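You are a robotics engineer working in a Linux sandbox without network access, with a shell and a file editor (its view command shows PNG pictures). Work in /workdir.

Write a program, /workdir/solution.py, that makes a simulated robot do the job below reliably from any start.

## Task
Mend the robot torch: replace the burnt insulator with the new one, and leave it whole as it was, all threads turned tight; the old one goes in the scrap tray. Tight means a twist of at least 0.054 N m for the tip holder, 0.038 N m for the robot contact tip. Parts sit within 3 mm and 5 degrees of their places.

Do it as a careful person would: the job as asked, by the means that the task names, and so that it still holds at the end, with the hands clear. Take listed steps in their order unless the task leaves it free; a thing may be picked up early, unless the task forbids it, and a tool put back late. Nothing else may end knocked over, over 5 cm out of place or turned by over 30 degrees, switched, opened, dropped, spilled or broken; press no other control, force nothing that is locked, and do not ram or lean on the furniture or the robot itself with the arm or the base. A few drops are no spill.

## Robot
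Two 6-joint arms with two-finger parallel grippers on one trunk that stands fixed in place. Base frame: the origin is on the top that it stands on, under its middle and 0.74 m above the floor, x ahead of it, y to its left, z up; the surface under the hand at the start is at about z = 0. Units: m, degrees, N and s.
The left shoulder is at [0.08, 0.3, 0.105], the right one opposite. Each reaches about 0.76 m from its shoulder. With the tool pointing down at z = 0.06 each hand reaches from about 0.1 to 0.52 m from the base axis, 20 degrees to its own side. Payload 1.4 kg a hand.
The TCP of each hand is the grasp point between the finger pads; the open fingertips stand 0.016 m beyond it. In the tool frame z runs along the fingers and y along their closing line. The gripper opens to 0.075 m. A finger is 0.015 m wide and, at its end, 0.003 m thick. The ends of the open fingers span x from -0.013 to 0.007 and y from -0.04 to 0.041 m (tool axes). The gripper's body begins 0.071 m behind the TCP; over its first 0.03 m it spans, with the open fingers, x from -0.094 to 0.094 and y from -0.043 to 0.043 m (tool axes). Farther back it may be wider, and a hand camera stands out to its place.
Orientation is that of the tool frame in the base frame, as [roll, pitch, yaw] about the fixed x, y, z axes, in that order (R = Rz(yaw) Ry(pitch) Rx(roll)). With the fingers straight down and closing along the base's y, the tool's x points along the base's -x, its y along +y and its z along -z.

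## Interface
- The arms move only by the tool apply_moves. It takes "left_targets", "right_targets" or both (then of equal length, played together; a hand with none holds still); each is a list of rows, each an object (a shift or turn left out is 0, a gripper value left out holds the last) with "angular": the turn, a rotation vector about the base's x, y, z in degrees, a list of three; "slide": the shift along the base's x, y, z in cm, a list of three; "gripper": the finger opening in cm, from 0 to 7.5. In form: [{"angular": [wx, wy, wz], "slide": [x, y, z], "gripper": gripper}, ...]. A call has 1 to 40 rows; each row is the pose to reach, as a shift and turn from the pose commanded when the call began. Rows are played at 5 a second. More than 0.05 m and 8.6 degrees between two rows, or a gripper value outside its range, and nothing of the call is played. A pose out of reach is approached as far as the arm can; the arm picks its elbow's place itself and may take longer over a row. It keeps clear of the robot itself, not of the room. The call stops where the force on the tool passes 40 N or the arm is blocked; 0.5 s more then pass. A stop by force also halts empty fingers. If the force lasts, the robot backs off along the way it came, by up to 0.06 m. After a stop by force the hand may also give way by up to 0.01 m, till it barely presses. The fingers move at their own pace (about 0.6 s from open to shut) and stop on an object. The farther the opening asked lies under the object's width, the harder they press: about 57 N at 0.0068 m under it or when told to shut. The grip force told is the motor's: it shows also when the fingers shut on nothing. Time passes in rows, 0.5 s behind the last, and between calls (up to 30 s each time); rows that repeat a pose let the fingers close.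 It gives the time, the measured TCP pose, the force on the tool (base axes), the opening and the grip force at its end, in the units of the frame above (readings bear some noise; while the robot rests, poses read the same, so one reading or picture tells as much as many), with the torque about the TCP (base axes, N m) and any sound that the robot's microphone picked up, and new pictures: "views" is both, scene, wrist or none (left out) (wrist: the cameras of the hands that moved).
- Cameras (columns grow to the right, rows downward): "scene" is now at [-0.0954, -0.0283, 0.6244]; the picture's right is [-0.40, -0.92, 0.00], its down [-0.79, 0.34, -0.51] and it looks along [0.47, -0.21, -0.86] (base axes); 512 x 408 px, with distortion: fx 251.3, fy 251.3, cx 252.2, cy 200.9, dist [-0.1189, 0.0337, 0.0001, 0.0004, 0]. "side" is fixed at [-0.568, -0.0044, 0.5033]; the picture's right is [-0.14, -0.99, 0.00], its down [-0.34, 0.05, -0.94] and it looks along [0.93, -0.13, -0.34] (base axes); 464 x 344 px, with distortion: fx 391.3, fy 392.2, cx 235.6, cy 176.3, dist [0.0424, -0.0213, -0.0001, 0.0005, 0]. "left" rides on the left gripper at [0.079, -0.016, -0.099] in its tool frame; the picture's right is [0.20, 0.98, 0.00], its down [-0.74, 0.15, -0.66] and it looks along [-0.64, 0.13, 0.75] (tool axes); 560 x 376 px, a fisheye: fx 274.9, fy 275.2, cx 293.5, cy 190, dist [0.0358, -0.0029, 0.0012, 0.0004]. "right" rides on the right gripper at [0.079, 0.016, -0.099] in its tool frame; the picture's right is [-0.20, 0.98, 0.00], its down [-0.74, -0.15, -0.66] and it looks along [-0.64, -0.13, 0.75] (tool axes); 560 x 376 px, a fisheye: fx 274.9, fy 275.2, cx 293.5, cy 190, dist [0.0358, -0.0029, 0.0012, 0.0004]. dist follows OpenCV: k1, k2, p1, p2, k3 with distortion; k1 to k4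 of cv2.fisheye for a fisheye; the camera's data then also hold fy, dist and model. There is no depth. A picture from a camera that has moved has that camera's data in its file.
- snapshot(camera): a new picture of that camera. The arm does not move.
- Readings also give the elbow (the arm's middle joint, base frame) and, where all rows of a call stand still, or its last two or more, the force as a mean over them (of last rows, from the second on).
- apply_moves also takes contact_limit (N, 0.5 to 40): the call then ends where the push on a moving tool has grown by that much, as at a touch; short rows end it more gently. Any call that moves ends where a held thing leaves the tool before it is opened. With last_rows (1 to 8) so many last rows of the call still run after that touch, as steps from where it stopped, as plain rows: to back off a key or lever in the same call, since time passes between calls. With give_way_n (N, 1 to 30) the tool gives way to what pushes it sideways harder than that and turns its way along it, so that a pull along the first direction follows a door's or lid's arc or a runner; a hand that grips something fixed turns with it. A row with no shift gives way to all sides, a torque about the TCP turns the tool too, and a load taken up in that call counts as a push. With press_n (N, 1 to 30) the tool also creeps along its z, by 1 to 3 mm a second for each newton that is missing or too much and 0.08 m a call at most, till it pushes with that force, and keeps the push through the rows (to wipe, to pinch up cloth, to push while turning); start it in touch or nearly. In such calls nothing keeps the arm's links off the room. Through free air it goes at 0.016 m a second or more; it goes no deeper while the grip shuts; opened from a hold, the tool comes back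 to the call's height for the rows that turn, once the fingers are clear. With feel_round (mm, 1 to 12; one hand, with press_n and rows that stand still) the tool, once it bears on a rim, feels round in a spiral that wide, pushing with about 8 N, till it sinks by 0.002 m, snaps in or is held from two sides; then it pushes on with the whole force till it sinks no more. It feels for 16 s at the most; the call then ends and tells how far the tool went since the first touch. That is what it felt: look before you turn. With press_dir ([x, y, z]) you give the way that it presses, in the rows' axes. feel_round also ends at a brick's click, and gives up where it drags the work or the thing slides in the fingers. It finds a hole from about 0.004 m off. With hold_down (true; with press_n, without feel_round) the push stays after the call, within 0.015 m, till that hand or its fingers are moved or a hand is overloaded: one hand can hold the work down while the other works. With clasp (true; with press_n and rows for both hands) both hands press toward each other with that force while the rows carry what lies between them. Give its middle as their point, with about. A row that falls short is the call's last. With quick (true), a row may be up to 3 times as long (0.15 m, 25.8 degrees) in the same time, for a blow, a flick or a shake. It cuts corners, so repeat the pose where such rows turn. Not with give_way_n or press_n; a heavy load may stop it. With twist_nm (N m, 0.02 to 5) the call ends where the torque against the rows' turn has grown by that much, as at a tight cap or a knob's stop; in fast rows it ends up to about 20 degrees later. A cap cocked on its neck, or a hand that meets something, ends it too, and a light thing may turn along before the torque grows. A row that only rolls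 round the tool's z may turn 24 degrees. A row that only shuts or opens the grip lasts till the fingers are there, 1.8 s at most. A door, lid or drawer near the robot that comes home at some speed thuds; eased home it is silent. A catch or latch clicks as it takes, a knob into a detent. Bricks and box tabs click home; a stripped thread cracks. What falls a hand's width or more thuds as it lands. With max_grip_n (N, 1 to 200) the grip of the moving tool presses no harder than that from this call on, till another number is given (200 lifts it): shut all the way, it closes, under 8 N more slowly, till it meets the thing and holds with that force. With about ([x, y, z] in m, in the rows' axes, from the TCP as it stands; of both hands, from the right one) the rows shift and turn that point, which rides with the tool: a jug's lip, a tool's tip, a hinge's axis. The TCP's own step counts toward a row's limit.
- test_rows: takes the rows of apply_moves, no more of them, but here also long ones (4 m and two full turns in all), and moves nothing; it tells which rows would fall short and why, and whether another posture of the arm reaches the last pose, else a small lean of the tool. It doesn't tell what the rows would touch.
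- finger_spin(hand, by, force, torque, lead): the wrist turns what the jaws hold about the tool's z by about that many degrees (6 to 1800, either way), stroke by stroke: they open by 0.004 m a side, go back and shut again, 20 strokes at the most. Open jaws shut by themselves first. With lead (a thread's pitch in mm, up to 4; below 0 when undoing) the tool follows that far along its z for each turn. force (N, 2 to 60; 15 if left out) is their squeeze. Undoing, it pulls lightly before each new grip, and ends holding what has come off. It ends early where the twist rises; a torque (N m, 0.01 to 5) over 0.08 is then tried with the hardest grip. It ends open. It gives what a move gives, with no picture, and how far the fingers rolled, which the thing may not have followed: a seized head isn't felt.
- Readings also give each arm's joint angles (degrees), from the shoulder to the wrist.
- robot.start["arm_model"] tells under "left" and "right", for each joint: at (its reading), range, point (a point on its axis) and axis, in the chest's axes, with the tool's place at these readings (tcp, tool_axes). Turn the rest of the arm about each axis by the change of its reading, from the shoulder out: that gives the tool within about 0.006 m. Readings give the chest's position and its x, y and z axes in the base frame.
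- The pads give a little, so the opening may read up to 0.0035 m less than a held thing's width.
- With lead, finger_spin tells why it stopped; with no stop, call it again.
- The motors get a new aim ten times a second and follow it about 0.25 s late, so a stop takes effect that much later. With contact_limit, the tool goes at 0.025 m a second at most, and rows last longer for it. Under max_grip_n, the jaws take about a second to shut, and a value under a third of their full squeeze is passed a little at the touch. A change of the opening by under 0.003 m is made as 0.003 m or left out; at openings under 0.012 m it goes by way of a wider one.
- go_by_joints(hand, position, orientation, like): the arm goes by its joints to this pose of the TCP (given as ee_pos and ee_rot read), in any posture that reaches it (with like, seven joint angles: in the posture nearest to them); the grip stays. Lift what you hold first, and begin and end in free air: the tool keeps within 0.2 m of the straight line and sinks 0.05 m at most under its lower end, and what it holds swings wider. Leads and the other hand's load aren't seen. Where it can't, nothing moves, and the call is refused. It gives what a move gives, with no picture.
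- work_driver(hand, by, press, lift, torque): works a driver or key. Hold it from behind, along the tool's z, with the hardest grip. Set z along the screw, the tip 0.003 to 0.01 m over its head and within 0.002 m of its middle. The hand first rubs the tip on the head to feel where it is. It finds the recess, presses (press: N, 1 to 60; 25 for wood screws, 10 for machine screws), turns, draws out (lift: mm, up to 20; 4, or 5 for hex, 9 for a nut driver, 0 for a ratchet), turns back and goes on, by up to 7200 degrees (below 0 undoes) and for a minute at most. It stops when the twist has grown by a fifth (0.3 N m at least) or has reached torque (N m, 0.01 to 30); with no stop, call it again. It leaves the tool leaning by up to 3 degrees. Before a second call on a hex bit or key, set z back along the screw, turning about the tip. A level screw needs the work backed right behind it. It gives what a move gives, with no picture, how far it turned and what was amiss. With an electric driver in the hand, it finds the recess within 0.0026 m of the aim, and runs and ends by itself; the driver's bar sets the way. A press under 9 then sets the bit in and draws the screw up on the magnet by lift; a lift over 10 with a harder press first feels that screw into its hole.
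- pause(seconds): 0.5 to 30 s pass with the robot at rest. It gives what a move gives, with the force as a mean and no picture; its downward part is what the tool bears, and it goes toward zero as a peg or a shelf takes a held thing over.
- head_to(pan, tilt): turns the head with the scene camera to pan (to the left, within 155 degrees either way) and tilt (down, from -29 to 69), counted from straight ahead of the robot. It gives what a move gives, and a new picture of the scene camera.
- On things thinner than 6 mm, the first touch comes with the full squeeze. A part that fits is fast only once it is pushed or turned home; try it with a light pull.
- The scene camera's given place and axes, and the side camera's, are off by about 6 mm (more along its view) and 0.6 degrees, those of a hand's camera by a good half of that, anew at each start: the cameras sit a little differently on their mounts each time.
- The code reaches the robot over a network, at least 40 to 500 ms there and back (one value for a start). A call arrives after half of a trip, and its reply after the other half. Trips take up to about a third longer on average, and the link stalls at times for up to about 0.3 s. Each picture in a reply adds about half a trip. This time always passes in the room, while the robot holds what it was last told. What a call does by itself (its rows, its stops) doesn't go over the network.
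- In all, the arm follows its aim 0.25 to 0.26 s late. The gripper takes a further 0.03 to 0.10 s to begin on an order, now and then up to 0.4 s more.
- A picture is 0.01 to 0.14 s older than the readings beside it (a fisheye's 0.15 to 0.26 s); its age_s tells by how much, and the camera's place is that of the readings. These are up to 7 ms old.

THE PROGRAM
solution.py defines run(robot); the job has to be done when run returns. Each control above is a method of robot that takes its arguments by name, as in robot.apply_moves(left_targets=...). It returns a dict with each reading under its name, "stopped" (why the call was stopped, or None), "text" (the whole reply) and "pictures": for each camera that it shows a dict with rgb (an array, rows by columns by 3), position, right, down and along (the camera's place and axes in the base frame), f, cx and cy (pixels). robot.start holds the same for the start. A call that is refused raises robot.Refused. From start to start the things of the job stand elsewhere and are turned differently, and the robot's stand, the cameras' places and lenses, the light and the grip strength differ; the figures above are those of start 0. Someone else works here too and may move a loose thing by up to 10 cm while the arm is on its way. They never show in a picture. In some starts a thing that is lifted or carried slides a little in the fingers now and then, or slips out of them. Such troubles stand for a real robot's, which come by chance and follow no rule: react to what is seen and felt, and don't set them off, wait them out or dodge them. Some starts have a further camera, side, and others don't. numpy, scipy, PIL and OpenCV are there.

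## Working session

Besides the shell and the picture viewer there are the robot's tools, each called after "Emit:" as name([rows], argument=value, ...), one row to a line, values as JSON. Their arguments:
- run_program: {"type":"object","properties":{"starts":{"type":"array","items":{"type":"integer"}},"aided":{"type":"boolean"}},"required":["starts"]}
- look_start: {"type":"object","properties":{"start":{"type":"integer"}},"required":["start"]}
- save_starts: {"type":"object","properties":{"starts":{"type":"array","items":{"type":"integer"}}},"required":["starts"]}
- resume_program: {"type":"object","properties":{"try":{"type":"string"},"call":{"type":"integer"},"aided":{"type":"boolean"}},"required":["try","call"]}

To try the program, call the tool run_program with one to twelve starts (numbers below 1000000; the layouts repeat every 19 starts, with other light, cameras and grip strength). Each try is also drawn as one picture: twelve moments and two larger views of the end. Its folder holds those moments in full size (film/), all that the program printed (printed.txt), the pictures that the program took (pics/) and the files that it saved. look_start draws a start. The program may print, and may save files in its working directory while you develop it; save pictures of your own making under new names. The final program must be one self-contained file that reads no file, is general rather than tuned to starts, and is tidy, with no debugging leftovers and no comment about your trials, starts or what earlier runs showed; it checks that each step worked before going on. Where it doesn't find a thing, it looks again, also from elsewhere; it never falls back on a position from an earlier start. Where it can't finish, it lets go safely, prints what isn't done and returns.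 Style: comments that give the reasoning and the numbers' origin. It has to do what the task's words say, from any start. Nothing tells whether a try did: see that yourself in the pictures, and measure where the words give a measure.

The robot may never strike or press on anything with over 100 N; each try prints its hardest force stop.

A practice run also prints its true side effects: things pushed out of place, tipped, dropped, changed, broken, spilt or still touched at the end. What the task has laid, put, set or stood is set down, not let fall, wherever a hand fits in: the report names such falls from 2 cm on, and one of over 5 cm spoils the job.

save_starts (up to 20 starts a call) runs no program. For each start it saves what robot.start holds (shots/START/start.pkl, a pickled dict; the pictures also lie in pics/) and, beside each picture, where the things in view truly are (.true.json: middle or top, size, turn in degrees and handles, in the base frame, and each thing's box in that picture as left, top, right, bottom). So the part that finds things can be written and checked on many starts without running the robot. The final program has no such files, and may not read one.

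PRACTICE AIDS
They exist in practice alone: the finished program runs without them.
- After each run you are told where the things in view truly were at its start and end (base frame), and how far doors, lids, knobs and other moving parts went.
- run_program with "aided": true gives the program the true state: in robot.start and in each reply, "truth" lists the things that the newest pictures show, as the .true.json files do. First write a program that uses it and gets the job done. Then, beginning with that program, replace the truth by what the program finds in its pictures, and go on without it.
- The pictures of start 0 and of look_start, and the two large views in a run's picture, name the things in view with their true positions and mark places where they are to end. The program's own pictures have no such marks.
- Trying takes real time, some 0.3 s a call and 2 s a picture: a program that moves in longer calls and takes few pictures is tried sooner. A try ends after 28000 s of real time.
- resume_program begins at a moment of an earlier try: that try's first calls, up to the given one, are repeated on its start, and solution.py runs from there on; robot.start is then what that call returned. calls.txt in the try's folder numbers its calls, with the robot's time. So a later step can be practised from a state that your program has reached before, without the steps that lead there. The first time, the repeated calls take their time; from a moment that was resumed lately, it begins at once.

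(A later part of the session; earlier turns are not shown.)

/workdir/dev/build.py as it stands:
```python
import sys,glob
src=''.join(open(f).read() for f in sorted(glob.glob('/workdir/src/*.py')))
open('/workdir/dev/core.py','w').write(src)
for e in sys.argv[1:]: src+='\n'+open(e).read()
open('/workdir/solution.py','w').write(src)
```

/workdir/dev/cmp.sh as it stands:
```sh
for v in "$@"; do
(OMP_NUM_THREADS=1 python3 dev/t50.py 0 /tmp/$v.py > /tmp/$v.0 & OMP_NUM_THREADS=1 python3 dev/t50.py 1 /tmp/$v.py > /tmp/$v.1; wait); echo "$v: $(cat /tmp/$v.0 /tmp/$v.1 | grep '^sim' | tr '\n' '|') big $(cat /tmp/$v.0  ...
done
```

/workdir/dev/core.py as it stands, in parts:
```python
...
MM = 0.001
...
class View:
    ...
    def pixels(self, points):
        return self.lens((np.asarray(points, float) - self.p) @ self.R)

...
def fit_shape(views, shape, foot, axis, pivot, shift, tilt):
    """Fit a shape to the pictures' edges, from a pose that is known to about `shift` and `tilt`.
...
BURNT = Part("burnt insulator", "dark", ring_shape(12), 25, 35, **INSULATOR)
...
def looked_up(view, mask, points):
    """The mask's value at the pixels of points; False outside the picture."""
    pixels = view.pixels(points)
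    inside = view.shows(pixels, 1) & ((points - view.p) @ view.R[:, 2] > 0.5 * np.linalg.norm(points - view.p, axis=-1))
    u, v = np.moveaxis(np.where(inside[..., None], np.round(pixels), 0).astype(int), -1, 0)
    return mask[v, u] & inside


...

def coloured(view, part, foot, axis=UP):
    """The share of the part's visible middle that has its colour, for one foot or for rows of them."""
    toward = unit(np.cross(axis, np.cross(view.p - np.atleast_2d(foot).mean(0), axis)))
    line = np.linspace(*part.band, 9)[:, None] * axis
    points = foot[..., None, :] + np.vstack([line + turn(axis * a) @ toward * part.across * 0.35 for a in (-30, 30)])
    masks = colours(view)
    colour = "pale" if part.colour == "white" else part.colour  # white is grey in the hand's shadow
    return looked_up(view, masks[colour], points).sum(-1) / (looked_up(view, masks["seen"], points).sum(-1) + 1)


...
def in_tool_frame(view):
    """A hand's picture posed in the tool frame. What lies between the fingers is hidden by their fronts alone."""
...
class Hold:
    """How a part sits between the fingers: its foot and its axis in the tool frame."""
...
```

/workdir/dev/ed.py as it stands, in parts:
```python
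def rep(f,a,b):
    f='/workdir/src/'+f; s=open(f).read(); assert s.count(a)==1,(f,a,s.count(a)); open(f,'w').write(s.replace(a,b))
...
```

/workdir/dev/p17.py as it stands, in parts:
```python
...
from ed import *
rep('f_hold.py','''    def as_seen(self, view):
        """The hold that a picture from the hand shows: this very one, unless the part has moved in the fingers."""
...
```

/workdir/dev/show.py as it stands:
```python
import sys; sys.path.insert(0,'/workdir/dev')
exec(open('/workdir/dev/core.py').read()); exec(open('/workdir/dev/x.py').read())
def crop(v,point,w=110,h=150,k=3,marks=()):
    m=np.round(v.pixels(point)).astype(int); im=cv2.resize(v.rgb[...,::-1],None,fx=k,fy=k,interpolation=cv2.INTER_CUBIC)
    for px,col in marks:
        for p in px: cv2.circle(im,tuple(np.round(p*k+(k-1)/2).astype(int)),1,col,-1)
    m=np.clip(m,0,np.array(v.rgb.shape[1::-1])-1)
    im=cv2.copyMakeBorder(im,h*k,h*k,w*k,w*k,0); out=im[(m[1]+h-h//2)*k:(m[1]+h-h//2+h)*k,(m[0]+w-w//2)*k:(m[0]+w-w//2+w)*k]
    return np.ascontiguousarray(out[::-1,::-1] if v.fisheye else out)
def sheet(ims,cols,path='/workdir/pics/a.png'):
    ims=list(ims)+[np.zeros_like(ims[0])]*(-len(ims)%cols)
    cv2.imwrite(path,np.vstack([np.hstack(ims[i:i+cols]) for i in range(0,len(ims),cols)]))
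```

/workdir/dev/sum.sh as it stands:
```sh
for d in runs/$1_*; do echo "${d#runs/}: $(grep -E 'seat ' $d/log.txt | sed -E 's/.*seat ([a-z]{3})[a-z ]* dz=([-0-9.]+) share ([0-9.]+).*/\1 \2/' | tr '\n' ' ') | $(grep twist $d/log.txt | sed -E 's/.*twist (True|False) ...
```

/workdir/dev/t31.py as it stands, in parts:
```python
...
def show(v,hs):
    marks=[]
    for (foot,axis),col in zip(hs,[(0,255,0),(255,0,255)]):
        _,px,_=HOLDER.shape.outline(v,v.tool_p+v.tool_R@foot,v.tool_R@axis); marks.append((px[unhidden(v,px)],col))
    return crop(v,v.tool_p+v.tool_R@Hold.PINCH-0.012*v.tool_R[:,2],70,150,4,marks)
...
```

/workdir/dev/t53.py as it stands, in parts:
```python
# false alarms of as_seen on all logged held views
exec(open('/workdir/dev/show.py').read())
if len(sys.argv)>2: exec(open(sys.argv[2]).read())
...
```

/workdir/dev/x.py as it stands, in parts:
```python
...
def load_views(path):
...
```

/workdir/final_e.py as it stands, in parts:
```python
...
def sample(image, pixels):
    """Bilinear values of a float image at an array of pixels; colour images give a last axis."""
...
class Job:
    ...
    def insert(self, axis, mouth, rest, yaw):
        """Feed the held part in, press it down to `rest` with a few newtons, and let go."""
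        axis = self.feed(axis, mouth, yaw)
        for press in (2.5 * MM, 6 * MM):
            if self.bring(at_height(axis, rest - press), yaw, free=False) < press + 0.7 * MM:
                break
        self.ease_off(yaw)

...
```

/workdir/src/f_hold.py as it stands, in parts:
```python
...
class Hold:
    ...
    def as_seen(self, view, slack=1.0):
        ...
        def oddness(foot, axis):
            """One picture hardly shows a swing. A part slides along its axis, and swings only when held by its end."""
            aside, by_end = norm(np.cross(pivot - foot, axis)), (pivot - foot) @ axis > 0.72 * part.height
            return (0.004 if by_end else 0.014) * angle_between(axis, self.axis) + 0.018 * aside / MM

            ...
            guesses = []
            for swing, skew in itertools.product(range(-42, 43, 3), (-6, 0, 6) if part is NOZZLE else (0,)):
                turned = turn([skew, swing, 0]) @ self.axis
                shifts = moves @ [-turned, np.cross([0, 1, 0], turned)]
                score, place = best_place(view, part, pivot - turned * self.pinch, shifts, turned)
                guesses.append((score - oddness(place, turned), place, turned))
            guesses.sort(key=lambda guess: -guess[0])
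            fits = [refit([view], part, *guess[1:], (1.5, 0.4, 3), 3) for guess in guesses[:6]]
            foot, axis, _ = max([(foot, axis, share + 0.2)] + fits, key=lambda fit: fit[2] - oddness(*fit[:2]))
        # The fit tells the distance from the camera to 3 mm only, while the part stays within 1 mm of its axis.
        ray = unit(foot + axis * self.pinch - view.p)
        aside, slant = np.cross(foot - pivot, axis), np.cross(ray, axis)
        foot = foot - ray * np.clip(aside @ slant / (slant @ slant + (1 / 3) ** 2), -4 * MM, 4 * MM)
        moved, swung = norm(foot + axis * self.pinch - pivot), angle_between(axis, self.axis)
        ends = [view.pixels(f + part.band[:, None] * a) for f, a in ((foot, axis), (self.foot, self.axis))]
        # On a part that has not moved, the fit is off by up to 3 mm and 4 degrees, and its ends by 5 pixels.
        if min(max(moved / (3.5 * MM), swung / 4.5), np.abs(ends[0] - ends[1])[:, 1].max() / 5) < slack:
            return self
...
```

Emit:
run_program(starts=[277001,168667,609009,633986,201540,607156,960685,467516,649834,119664,844450,351594])

```text
start 277001: the program ran to its end; ended at 626 s after 281 calls; force stops 0; side effects: none; picture: runs/051_start277001/film.png
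truly, at the start (base frame, m): new insulator middle [0.179, -0.199, 0.006], turned -111.0 degrees; robot contact tip middle [0.299, -0.182, 0.123], turned -45.0 degrees; long gas nozzle middle [0.299, -0.182, 0.095], turned -45.0 degrees; scrap top [0.372, -0.351, 0.004], turned -22.0 degrees; scrap tray middle [0.372, -0.351, 0.013], turned -22.0 degrees; magnifying glass middle [0.204, 0.43, 0.009], turned -20.0 degrees; parts block middle [0.179, 0.026, 0.009], turned -72.0 degrees; leaflet middle [0.558, -0.009, 0.133], turned -56.0 degrees
truly, at the end (base frame, m): new insulator middle [0.299, -0.181, 0.076], turned 173.0 degrees; robot contact tip middle [0.299, -0.182, 0.123], turned 133.0 degrees; long gas nozzle middle [0.299, -0.182, 0.095], turned -46.0 degrees; burnt insulator middle [0.365, -0.347, 0.01], turned -38.0 degrees; scrap top [0.372, -0.351, 0.004], turned -22.0 degrees; magnifying glass middle [0.204, 0.43, 0.009], turned -20.0 degrees; scrap tray middle [0.372, -0.351, 0.013], turned -22.0 degrees; parts block middle [0.179, 0.026, 0.009], turned -72.0 degrees; leaflet middle [0.558, -0.009, 0.133], turned -56.0 degrees
The torch is mended.

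start 168667: the program ran to its end; ended at 728 s after 316 calls; force stops 0; side effects: none; picture: runs/051_start168667/film.png
truly, at the start (base frame, m): new insulator middle [0.164, -0.002, 0.006], turned -40.0 degrees; long gas nozzle middle [0.299, -0.182, 0.095], turned -45.0 degrees; scrap top [0.383, -0.119, 0.004], turned -124.0 degrees; scrap tray middle [0.383, -0.119, 0.013], turned -124.0 degrees; parts block middle [0.257, 0.037, 0.009], turned -40.0 degrees; magnifying glass middle [0.204, 0.43, 0.009], turned -20.0 degrees; leaflet middle [0.617, -0.059, 0.133], turned -49.0 degrees
truly, at the end (base frame, m): new insulator middle [0.299, -0.182, 0.076], turned -103.0 degrees; robot contact tip middle [0.299, -0.182, 0.123], turned 133.0 degrees; long gas nozzle middle [0.299, -0.182, 0.095], turned -46.0 degrees; burnt insulator middle [0.386, -0.119, 0.01], turned -120.0 degrees; scrap top [0.383, -0.119, 0.004], turned -124.0 degrees; scrap tray middle [0.383, -0.119, 0.013], turned -124.0 degrees; parts block middle [0.257, 0.037, 0.009], turned -40.0 degrees; magnifying glass middle [0.204, 0.43, 0.009], turned -20.0 degrees; leaflet middle [0.617, -0.059, 0.133], turned -49.0 degrees
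The torch is mended.

start 609009: the program ran to its end; ended at 640 s after 292 calls; force stops 0; side effects: none; picture: runs/051_start609009/film.png
truly, at the start (base frame, m): new insulator middle [0.194, -0.192, 0.006], turned 143.0 degrees; robot contact tip middle [0.299, -0.182, 0.123], turned -45.0 degrees; long gas nozzle middle [0.299, -0.182, 0.095], turned -45.0 degrees; scrap top [0.46, -0.398, 0.004], turned -47.0 degrees; scrap tray middle [0.46, -0.398, 0.013], turned -47.0 degrees; leaflet middle [0.554, -0.094, 0.133], turned -55.0 degrees; magnifying glass middle [0.204, 0.43, 0.009], turned -20.0 degrees; parts block middle [0.192, -0.055, 0.009], turned -22.0 degrees
truly, at the end (base frame, m): new insulator middle [0.299, -0.182, 0.076], turned -139.0 degrees; robot contact tip middle [0.299, -0.182, 0.123], turned 135.0 degrees; long gas nozzle middle [0.299, -0.182, 0.095], turned -47.0 degrees; burnt insulator middle [0.46, -0.395, 0.01], turned -58.0 degrees; scrap top [0.46, -0.398, 0.004], turned -47.0 degrees; parts block middle [0.192, -0.055, 0.009], turned -22.0 degrees; leaflet middle [0.554, -0.094, 0.133], turned -55.0 degrees; magnifying glass middle [0.204, 0.43, 0.009], turned -20.0 degrees; scrap tray middle [0.46, -0.398, 0.013], turned -47.0 degrees
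Trying again: the diffuser has slid in the fingers.
The torch is mended.

start 633986: the program ran to its end; ended at 681 s after 287 calls; force stops 0; side effects: none; picture: runs/051_start633986/film.png
truly, at the start (base frame, m): new insulator middle [0.057, -0.077, 0.006], turned 28.0 degrees; long gas nozzle middle [0.228, -0.111, 0.095], turned -45.0 degrees; scrap top [0.352, -0.304, 0.004], turned -77.0 degrees; scrap tray middle [0.352, -0.304, 0.013], turned -77.0 degrees; magnifying glass middle [0.133, 0.501, 0.009], turned -20.0 degrees; leaflet middle [0.477, 0.03, 0.133], turned -64.0 degrees; parts block middle [0.165, 0.014, 0.009], turned -24.0 degrees
truly, at the end (base frame, m): new insulator middle [0.229, -0.111, 0.076], turned -46.0 degrees; robot contact tip middle [0.228, -0.111, 0.123], turned -166.0 degrees; long gas nozzle middle [0.228, -0.111, 0.095], turned -45.0 degrees; burnt insulator middle [0.356, -0.304, 0.01], turned -82.0 degrees; scrap top [0.352, -0.304, 0.004], turned -77.0 degrees; parts block middle [0.165, 0.014, 0.009], turned -24.0 degrees; magnifying glass middle [0.133, 0.501, 0.009], turned -20.0 degrees; scrap tray middle [0.352, -0.304, 0.013], turned -77.0 degrees; leaflet middle [0.477, 0.03, 0.133], turned -64.0 degrees
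The torch is mended.

start 201540: the program ran to its end; ended at 599 s after 270 calls; force stops 0; side effects: none; picture: runs/051_start201540/film.png
truly, at the start (base frame, m): new insulator middle [0.111, -0.095, 0.006], turned 81.0 degrees; long gas nozzle middle [0.299, -0.182, 0.095], turned -45.0 degrees; scrap top [0.417, -0.367, 0.004], turned -76.0 degrees; scrap tray middle [0.417, -0.367, 0.013], turned -76.0 degrees; magnifying glass middle [0.204, 0.43, 0.009], turned -20.0 degrees; parts block middle [0.293, -0.062, 0.009], turned -15.0 degrees; leaflet middle [0.475, 0.037, 0.133], turned -45.0 degrees
truly, at the end (base frame, m): new insulator middle [0.299, -0.182, 0.076], turned 30.0 degrees; robot contact tip middle [0.299, -0.182, 0.123], turned 74.0 degrees; long gas nozzle middle [0.299, -0.182, 0.095], turned -45.0 degrees; burnt insulator middle [0.419, -0.365, 0.01], turned -53.0 degrees; scrap top [0.417, -0.367, 0.004], turned -76.0 degrees; magnifying glass middle [0.204, 0.43, 0.009], turned -20.0 degrees; parts block middle [0.293, -0.062, 0.009], turned -15.0 degrees; scrap tray middle [0.417, -0.367, 0.013], turned -76.0 degrees; leaflet middle [0.475, 0.037, 0.133], turned -45.0 degrees
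The torch is mended.

start 607156: the program ran to its end; ended at 675 s after 294 calls; force stops 0; side effects: none; picture: runs/051_start607156/film.png
truly, at the start (base frame, m): new insulator middle [0.226, -0.145, 0.006], turned -50.0 degrees; robot contact tip middle [0.299, -0.182, 0.123], turned -45.0 degrees; long gas nozzle middle [0.299, -0.182, 0.095], turned -45.0 degrees; scrap top [0.424, -0.428, 0.004], turned -16.0 degrees; scrap tray middle [0.424, -0.428, 0.013], turned -16.0 degrees; magnifying glass middle [0.204, 0.43, 0.009], turned -20.0 degrees; parts block middle [0.197, -0.04, 0.009], turned -61.0 degrees; leaflet middle [0.533, 0.031, 0.133], turned -38.0 degrees
truly, at the end (base frame, m): new insulator middle [0.299, -0.182, 0.076], turned -66.0 degrees; robot contact tip middle [0.299, -0.182, 0.123], turned 135.0 degrees; long gas nozzle middle [0.299, -0.182, 0.095], turned -47.0 degrees; burnt insulator middle [0.416, -0.428, 0.01], turned -95.0 degrees; scrap top [0.424, -0.428, 0.004], turned -16.0 degrees; magnifying glass middle [0.204, 0.43, 0.009], turned -20.0 degrees; parts block middle [0.197, -0.04, 0.009], turned -61.0 degrees; leaflet middle [0.533, 0.031, 0.133], turned -38.0 degrees; scrap tray middle [0.424, -0.428, 0.013], turned -16.0 degrees
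Trying again: the burnt insulator has slid in the fingers.
Trying again: the burnt insulator needs a better hold.
The torch is mended.

start 960685: the program ran to its end; ended at 617 s after 276 calls; force stops 0; side effects: none; picture: runs/051_start960685/film.png
truly, at the start (base frame, m): new insulator middle [0.111, -0.095, 0.006], turned 81.0 degrees; robot contact tip middle [0.299, -0.182, 0.123], turned -45.0 degrees; long gas nozzle middle [0.299, -0.182, 0.095], turned -45.0 degrees; scrap top [0.417, -0.367, 0.004], turned -76.0 degrees; scrap tray middle [0.417, -0.367, 0.013], turned -76.0 degrees; magnifying glass middle [0.204, 0.43, 0.009], turned -20.0 degrees; parts block middle [0.293, -0.062, 0.009], turned -15.0 degrees; leaflet middle [0.475, 0.037, 0.133], turned -45.0 degrees
truly, at the end (base frame, m): new insulator middle [0.299, -0.182, 0.076], turned 30.0 degrees; robot contact tip middle [0.299, -0.182, 0.123], turned 133.0 degrees; long gas nozzle middle [0.299, -0.182, 0.095], turned -46.0 degrees; burnt insulator middle [0.423, -0.369, 0.01], turned -69.0 degrees; scrap top [0.417, -0.367, 0.004], turned -76.0 degrees; magnifying glass middle [0.204, 0.43, 0.009], turned -20.0 degrees; parts block middle [0.293, -0.062, 0.009], turned -15.0 degrees; scrap tray middle [0.417, -0.367, 0.013], turned -76.0 degrees; leaflet middle [0.475, 0.037, 0.133], turned -45.0 degrees
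The torch is mended.

start 467516: the program ran to its end; ended at 698 s after 282 calls; force stops 0; side effects: none; picture: runs/051_start467516/film.png
truly, at the start (base frame, m): new insulator middle [0.194, -0.192, 0.006], turned 143.0 degrees; robot contact tip middle [0.299, -0.182, 0.123], turned -45.0 degrees; long gas nozzle middle [0.299, -0.182, 0.095], turned -45.0 degrees; scrap top [0.46, -0.398, 0.004], turned -47.0 degrees; scrap tray middle [0.46, -0.398, 0.013], turned -47.0 degrees; leaflet middle [0.554, -0.094, 0.133], turned -55.0 degrees; magnifying glass middle [0.204, 0.43, 0.009], turned -20.0 degrees; parts block middle [0.192, -0.055, 0.009], turned -22.0 degrees
truly, at the end (base frame, m): new insulator middle [0.299, -0.181, 0.076], turned -139.0 degrees; robot contact tip middle [0.299, -0.182, 0.123], turned 134.0 degrees; long gas nozzle middle [0.299, -0.182, 0.095], turned -48.0 degrees; burnt insulator middle [0.46, -0.393, 0.01], turned -28.0 degrees; scrap top [0.46, -0.398, 0.004], turned -47.0 degrees; parts block middle [0.192, -0.055, 0.009], turned -22.0 degrees; leaflet middle [0.554, -0.094, 0.133], turned -55.0 degrees; magnifying glass middle [0.204, 0.43, 0.009], turned -20.0 degrees; scrap tray middle [0.46, -0.398, 0.013], turned -47.0 degrees
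The torch is mended.

start 649834: the program ran to its end; ended at 641 s after 284 calls; force stops 0; side effects: none; picture: runs/051_start649834/film.png
truly, at the start (base frame, m): new insulator middle [0.186, -0.187, 0.006], turned -27.0 degrees; robot contact tip middle [0.299, -0.182, 0.123], turned -45.0 degrees; long gas nozzle middle [0.299, -0.182, 0.095], turned -45.0 degrees; scrap top [0.371, -0.414, 0.004], turned -50.0 degrees; scrap tray middle [0.371, -0.414, 0.013], turned -50.0 degrees; magnifying glass middle [0.204, 0.43, 0.009], turned -20.0 degrees; leaflet middle [0.514, 0.048, 0.133], turned -36.0 degrees; parts block middle [0.177, -0.032, 0.009], turned -81.0 degrees
truly, at the end (base frame, m): new insulator middle [0.299, -0.182, 0.076], turned -105.0 degrees; robot contact tip middle [0.299, -0.182, 0.123], turned 132.0 degrees; long gas nozzle middle [0.299, -0.182, 0.095], turned -45.0 degrees; burnt insulator middle [0.367, -0.406, 0.01], turned -47.0 degrees; scrap top [0.371, -0.414, 0.004], turned -50.0 degrees; magnifying glass middle [0.204, 0.43, 0.009], turned -20.0 degrees; parts block middle [0.177, -0.032, 0.009], turned -81.0 degrees; scrap tray middle [0.371, -0.414, 0.013], turned -50.0 degrees; leaflet middle [0.514, 0.048, 0.133], turned -36.0 degrees
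The torch is mended.

start 119664: the program ran to its end; ended at 650 s after 277 calls; force stops 0; side effects: none; picture: runs/051_start119664/film.png
truly, at the start (base frame, m): new insulator middle [0.194, -0.192, 0.006], turned 143.0 degrees; robot contact tip middle [0.299, -0.182, 0.123], turned -45.0 degrees; long gas nozzle middle [0.299, -0.182, 0.095], turned -45.0 degrees; scrap top [0.46, -0.398, 0.004], turned -47.0 degrees; scrap tray middle [0.46, -0.398, 0.013], turned -47.0 degrees; leaflet middle [0.554, -0.094, 0.133], turned -55.0 degrees; magnifying glass middle [0.204, 0.43, 0.009], turned -20.0 degrees; parts block middle [0.192, -0.055, 0.009], turned -22.0 degrees
truly, at the end (base frame, m): new insulator middle [0.299, -0.182, 0.076], turned 69.0 degrees; robot contact tip middle [0.299, -0.182, 0.123], turned 135.0 degrees; long gas nozzle middle [0.299, -0.181, 0.095], turned -47.0 degrees; burnt insulator middle [0.456, -0.388, 0.01], turned -56.0 degrees; scrap top [0.46, -0.398, 0.004], turned -47.0 degrees; parts block middle [0.192, -0.055, 0.009], turned -22.0 degrees; leaflet middle [0.554, -0.094, 0.133], turned -55.0 degrees; magnifying glass middle [0.204, 0.43, 0.009], turned -20.0 degrees; scrap tray middle [0.46, -0.398, 0.013], turned -47.0 degrees
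The torch is mended.

start 844450: the program ran to its end; ended at 604 s after 280 calls; force stops 0; side effects: none; picture: runs/051_start844450/film.png
truly, at the start (base frame, m): new insulator middle [0.238, 0.192, 0.006], turned -78.0 degrees; long gas nozzle middle [0.384, 0.267, 0.095], turned -135.0 degrees; scrap top [0.218, 0.327, 0.004], turned -28.0 degrees; scrap tray middle [0.218, 0.327, 0.013], turned -28.0 degrees; leaflet middle [0.595, -0.025, 0.133], turned -130.0 degrees
truly, at the end (base frame, m): new insulator middle [0.384, 0.267, 0.076], turned 52.0 degrees; robot contact tip middle [0.384, 0.267, 0.123], turned 39.0 degrees; long gas nozzle middle [0.385, 0.266, 0.095], turned -138.0 degrees; burnt insulator middle [0.235, 0.315, 0.01], turned -65.0 degrees; scrap top [0.218, 0.327, 0.004], turned -28.0 degrees; scrap tray middle [0.218, 0.327, 0.013], turned -28.0 degrees; parts block middle [0.621, 0.304, 0.009], turned -174.0 degrees; leaflet middle [0.595, -0.025, 0.133], turned -130.0 degrees
The torch is mended.

start 351594: the program ran to its end; ended at 694 s after 325 calls; force stops 0; side effects: none; picture: runs/051_start351594/film.png
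truly, at the start (base frame, m): new insulator middle [0.432, -0.158, 0.006], turned 14.0 degrees; robot contact tip middle [0.334, -0.217, 0.123], turned -45.0 degrees; long gas nozzle middle [0.334, -0.217, 0.095], turned -45.0 degrees; scrap top [0.504, -0.285, 0.004], turned -75.0 degrees; magnifying glass middle [0.239, 0.395, 0.009], turned -20.0 degrees; scrap tray middle [0.504, -0.285, 0.013], turned -75.0 degrees; parts block middle [0.161, -0.128, 0.009], turned -56.0 degrees; leaflet middle [0.708, -0.041, 0.133], turned -44.0 degrees
truly, at the end (base frame, m): new insulator middle [0.334, -0.217, 0.076], turned 57.0 degrees; robot contact tip middle [0.334, -0.217, 0.123], turned 130.0 degrees; long gas nozzle middle [0.334, -0.217, 0.095], turned -48.0 degrees; scrap top [0.504, -0.285, 0.004], turned -75.0 degrees; magnifying glass middle [0.239, 0.395, 0.009], turned -20.0 degrees; scrap tray middle [0.504, -0.285, 0.013], turned -75.0 degrees; parts block middle [0.161, -0.128, 0.009], turned -56.0 degrees; leaflet middle [0.708, -0.041, 0.133], turned -44.0 degrees
The torch is mended.
```

```bash
cd /workdir; bash dev/sum.sh 051 | cut -c1-120; sed -n '/^4 put/,/^6 screw/p' runs/051_start351594/log.txt | cut -c1-160; grep -h CHANGED runs/051*/log.txt | cut -c1-170; sed -n '/^4 put/,/^5 fit/p' runs/051_start607156/log.txt | cut -c1-150
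```

```text
051_start119664: new -0.3 tip 4.0 tip 0.5 dif 2.1 noz -0.0  | True True  | pecks 1 1 1 1 1 
051_start168667: new 1.0 tip 4.3 tip 0.6 dif 2.1 noz 0.6  | True True  | pecks 1 8 1 1 1 
051_start201540: new -0.1 tip 4.2 tip -0.2 dif 1.9 noz 0.6  | True True  | pecks 1 1 1 1 1 
051_start277001: new 0.1 tip 3.7 tip 0.2 dif 0.7 noz -0.5  | True True  | pecks 1 2 1 1 1 
051_start351594: new -0.6 tip 3.4 tip 0.2 dif 1.0 noz 0.0  | True True  | pecks 1 6 1 1 1 
051_start467516: new -0.1 tip 5.0 tip -0.2 dif 1.0 noz 0.5  | True True  | pecks 1 1 1 1 1 
051_start607156: new 0.7 tip 3.8 tip 0.1 dif 0.3 noz 0.7  | True True  | pecks 1 1 1 1 1 
051_start609009: new -0.5 tip 3.7 tip 0.4 dif 0.6 noz -0.2  | True True  | pecks 1 2 1 1 1 
051_start633986: new 1.7 tip 2.1 tip 0.3 dif 0.2 noz 0.5  | True True  | pecks 1 1 1 1 1 
051_start649834: new -0.1 tip 4.2 tip 0.3 dif 1.2 noz 0.1  | True True  | pecks 1 1 1 1 1 
051_start844450: new -0.8 tip 3.4 tip -0.3 dif 0.2 noz 0.7  | True True  | pecks 1 1 1 1 1 
051_start960685: new 0.2 tip 4.0 tip 0.2 dif 1.3 noz -0.2  | True True  | pecks 1 1 1 1 1 
4 put the burnt insulator in the tray (call 124, real 407s)
  [130|289s] grip burnt insulator w=18.9 lean 6.1 tilt 0 yaw -0 at [ 331.68 -215.25   70.  ]
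  [133|293s] hold burnt insulator d=[-0.44 -0.09  1.89] a=[-0.79 -1.9 ] s=0.88
  [137|301s] hold burnt insulator d=[-0.24 -0.02  1.68] a=[-0.84 -2.21] s=0.73
  [139|304s] hold burnt insulator d=[-0.47 -0.04  1.91] a=[-1.26 -1.25] s=0.83
  [141|308s] let go at [ 503.06 -281.8     4.  ] r=0.44
5 fit the new insulator (call 143, real 453s)
  [147|319s] inspect new insulator at [ 427.56 -157.28    6.  ] -> foot [ 430.01 -158.41    0.  ] axis [-0. -0.  1.] share 0.93
  [151|328s] grip new insulator w=18.6 lean 6.1 tilt 0 yaw -45 at [ 429.69 -157.22   -0.79]
  [153|331s] hold new insulator d=[-0.07  0.02  0.47] a=[-0.67 -0.96] s=0.73
  [155|335s] hold new insulator d=[-0.33 -0.06  0.66] a=[-0.33 -1.96] s=0.83
  [165|349s] hold new insulator d=[-0.39 -0.11  0.76] a=[-0.62 -0.36] s=0.90
  [183|374s] hold new insulator d=[-0.43 -0.08  0.78] a=[-0.9  -1.03] s=0.81
  [193|389s] let go at [ 332.33 -215.33   68.69] r=0.28
  [193|389s] pecks 6: (-0.8 -0.5 4.5) (-1.3 0.2 4.5) (-0.8 -0.8 4.3) (-0.6 1.0 4.1) (-1.6 -0.4 4.3) (1.2 0.2 0.3) dz=-1.3
  [195|392s] seat new insulator dz=-0.6 share 0.69
6 screw in the tip holder (call 195, real 587s)
  [125|289s] hold burnt insulator d=[ 0.03  0.02 -0.2 ] a=[-1.42 -0.66] s=0.00 | wide d=[-6.24 -0.17  4.39] a=[ -0.45 -37.42] s=0.40 CHANGED
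  [52|93s] hold diffuser d=[-0.18  0.02 -0.35] a=[-0.99 -0.24] s=0.15 | wide d=[ 0.81 -0.13  7.23] a=[ 0.1  -2.39] s=0.85 CHANGED
4 put the burnt insulator in the tray (call 114, real 383s)
  [118|275s] grip burnt insulator w=18.8 lean 6.1 tilt 0 yaw 0 at [ 299.56 -184.74   70.  ]
  [121|279s] hold burnt insulator d=[-0.48  0.13  0.79] a=[-0.71 -1.27] s=0.70 | wide d=[-2.61 -0.28  3.  ] a=[-0.44 -5.33] s=0.83
  [125|289s] hold burnt insulator d=[ 0.03  0.02 -0.2 ] a=[-1.42 -0.66] s=0.00 | wide d=[-6.24 -0.17  4.39] a=[ -0.45 -37.42] s=0.40 CHANGED
>>> Trying again: the burnt insulator has slid in the fingers.
  [127|294s] hold burnt insulator d=[-0.18  0.   -0.07] a=[0.   0.45] s=0.46 | wide d=[-0.44 -0.2  -0.42] a=[ 0.3  34.08] s=0.77
  [129|297s] hold burnt insulator d=[-0.18  0.18 -0.21] a=[0.66 0.25] s=0.42 | wide d=[-0.67 -0.36 -0.34] a=[-0.52 33.95] s=0.75
  [131|301s] let go at [ 308.25 -431.38    0.  ] r=0.28
>>> Trying again: the burnt insulator needs a better hold.
  [137|312s] inspect burnt insulator at [ 307.84 -423.29    6.  ] -> foot [ 309.91 -423.8     0.  ] axis [-0.  0.  1.] share 0.84
  [141|320s] grip burnt insulator w=18.6 lean 6.0 tilt 0 yaw -0 at [ 310.43 -423.8     0.28]
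  [143|323s] hold burnt insulator d=[-0.4  -0.11  0.53] a=[-0.47 -2.03] s=0.80
  [147|332s] hold burnt insulator d=[-0.14 -0.11  0.18] a=[-0.46 -3.05] s=0.73
  [149|336s] hold burnt insulator d=[-0.36 -0.14  0.45] a=[-1.07 -1.73] s=0.82
  [151|339s] let go at [ 419.54 -430.64    4.  ] r=0.38
5 fit the new insulator (call 153, real 494s)
```

View /workdir/runs/051_start351594/film.png

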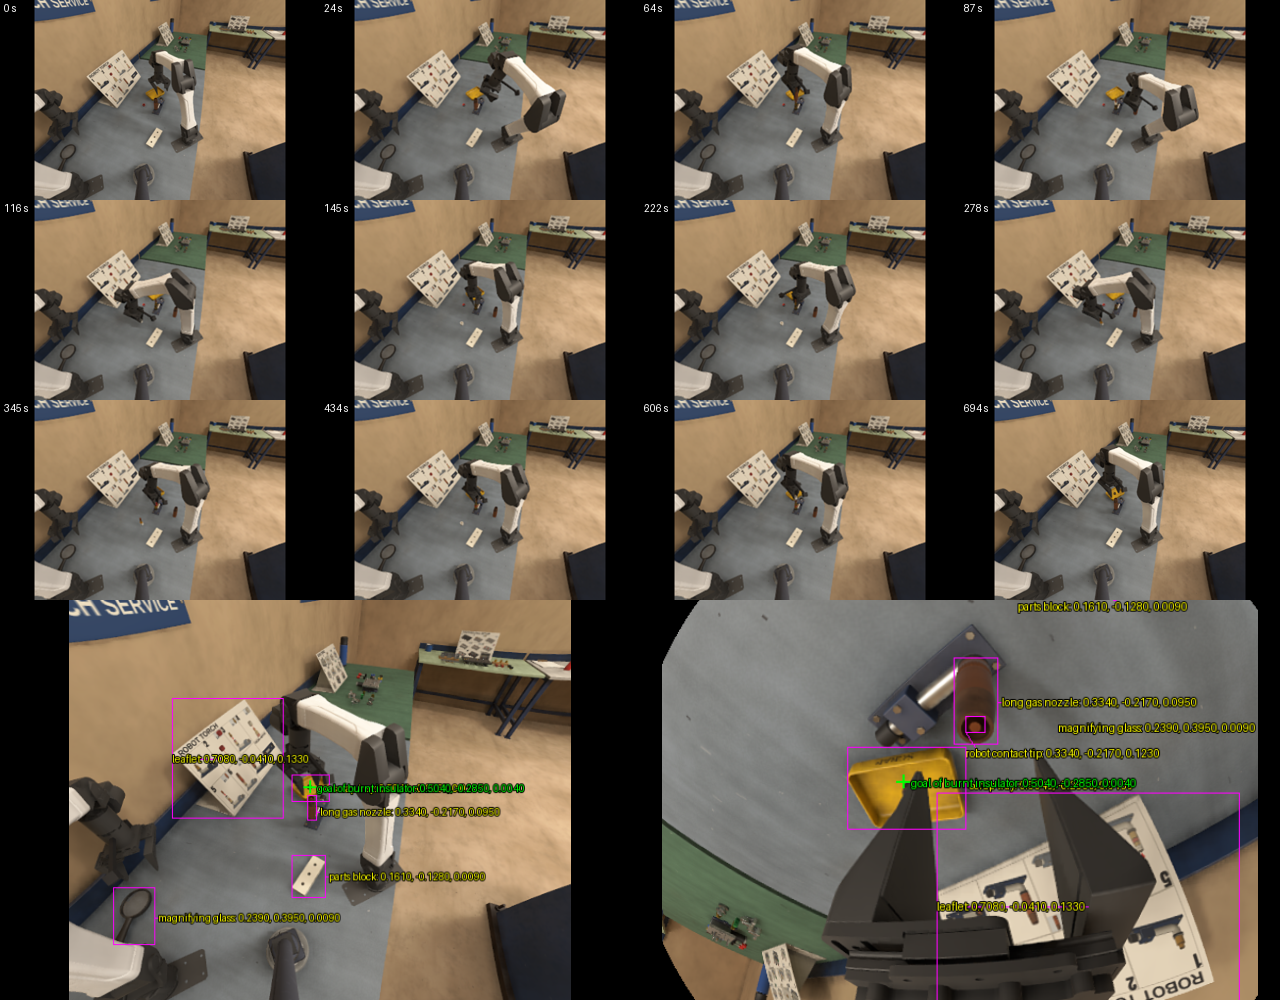

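```bash
cd /workdir && cat > dev/t22.py <<'E'
exec(open('/workdir/dev/show.py').read())
A=load_views('runs/051_start351594/all.views'); t=np.array([503,-282,10])*MM
ok=[v for v in A if v.n>=143 and looked_up(v,~v.hidden,t)]
ims=[]
for v in (ok[0],ok[len(ok)//2],ok[-1]):
    im=crop(v,t,120,120,2); cv2.putText(im,'351594 %d'%v.n,(4,16),0,0.5,(0,255,255),1); ims.append(im)
B={v.n:v for v in load_views('runs/051_start607156/all.views')}
for n in (121,125,127):
    v=B[n]; im=crop(v,v.tool_p+v.tool_R@Hold.PINCH,80,80,3); cv2.putText(im,'607156 %d'%n,(4,16),0,0.5,(0,255,255),1); ims.append(im)
    h=B[121].held; w=in_tool_frame(v); print(n,'coloured',coloured(w,BURNT,h[2],h[3]),'outline',fit_shape([w],BURNT.shape,h[2],h[3],BURNT.pinch,(1,.4,3),3)[2], v.rgb[tuple(np.round(w.pixels(h[2]+h[3]*0.006)).astype(int)[::-1])])
sheet(ims,6)
E
python3 dev/t22.py
```

```text
121 coloured 0.9473684210526315 outline 0.7 [96 97 96]
125 coloured 0.2631578947368421 outline 0.3333333333333333 [105  77  27]
127 coloured 0.8421052631578947 outline 0.3541666666666667 [117 119 119]
```

View /workdir/pics/a.png

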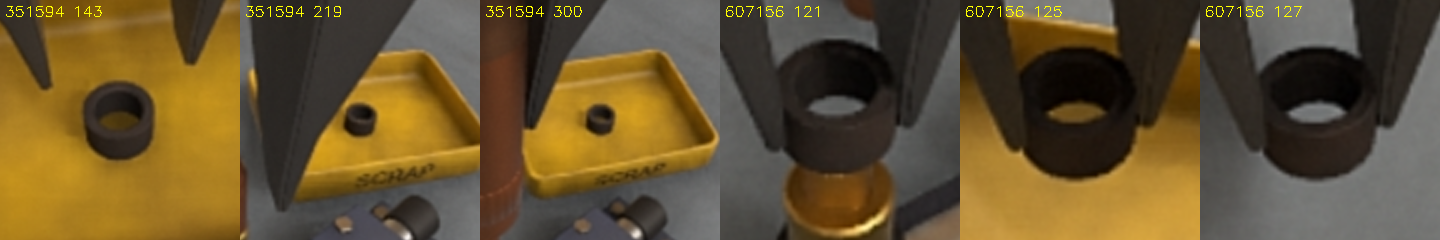

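```bash
cd /workdir && cp src/f_hold.py /tmp/old.py && cat > dev/p18.py <<'E'
import sys; sys.path.insert(0,'/workdir/dev')
from ed import *
rep('f_hold.py','''            foot, axis, _ = max([(foot, axis, share + 0.2)] + fits, key=lambda fit: fit[2] - oddness(*fit[:2]))
''','''            foot, axis, share = max([(foot, axis, share + 0.2)] + fits, key=lambda fit: fit[2] - oddness(*fit[:2]))
        if share < 0.5:
            return self  # a part that has slid shows 0.65 of its outline or more; this picture tells nothing
''')
E
python3 dev/p18.py; cp src/f_hold.py /tmp/new.py; python3 dev/build.py; cp solution.py final_e.py; python3 dev/build.py dev/x.py; bash dev/cmp.sh old new; diff <(cat /tmp/old.0 /tmp/old.1 | grep real) <(cat /tmp/new.0 /tmp/new.1 | grep real); python3 - <<'E'
import random,glob
used={int(f.split('start')[1]) for f in glob.glob('runs/*start*')}|{int(f.split('/')[1]) for f in glob.glob('shots/*') if f.split('/')[1].isdigit()}
random.seed(777)
s=[n for n in random.sample(range(100000,1000000),70) if n not in used]
t=''.join(str(s[k:k+12])+'\n' for k in range(0,60,12)); print(t)
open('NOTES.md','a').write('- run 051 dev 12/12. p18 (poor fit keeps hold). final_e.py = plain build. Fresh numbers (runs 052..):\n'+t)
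E
```

```text
old: sim n 115 wrong 2 swing sd 2.4 foot median 0.9|sim n 115 wrong 5 swing sd 1.7 foot median 0.9| big 4
new: sim n 115 wrong 2 swing sd 2.4 foot median 0.9|sim n 115 wrong 5 swing sd 1.7 foot median 0.9| big 4
[340474, 567501, 567241, 486503, 703464, 382942, 971753, 452472, 663803, 888860, 141919, 567341]
[800428, 752469, 673864, 508516, 730710, 403003, 226715, 219797, 825571, 181770, 449332, 208613]
[998441, 875983, 101287, 977437, 774528, 704827, 454688, 401115, 712851, 380374, 212363, 761363]
[798418, 319874, 427420, 625490, 231709, 953978, 950659, 962138, 535167, 715263, 941940, 135762]
[465032, 739244, 254990, 704628, 651433, 180055, 673163, 672950, 793984, 388266, 912560, 823538]
```

```bash
cd /workdir && python3 dev/build.py && md5sum solution.py final_e.py && grep -n -E "open\(|pickle|truth|DEV" solution.py
```

```text
a0b651f2d003ac817739ce3a2a225dd5  solution.py
a0b651f2d003ac817739ce3a2a225dd5  final_e.py
```

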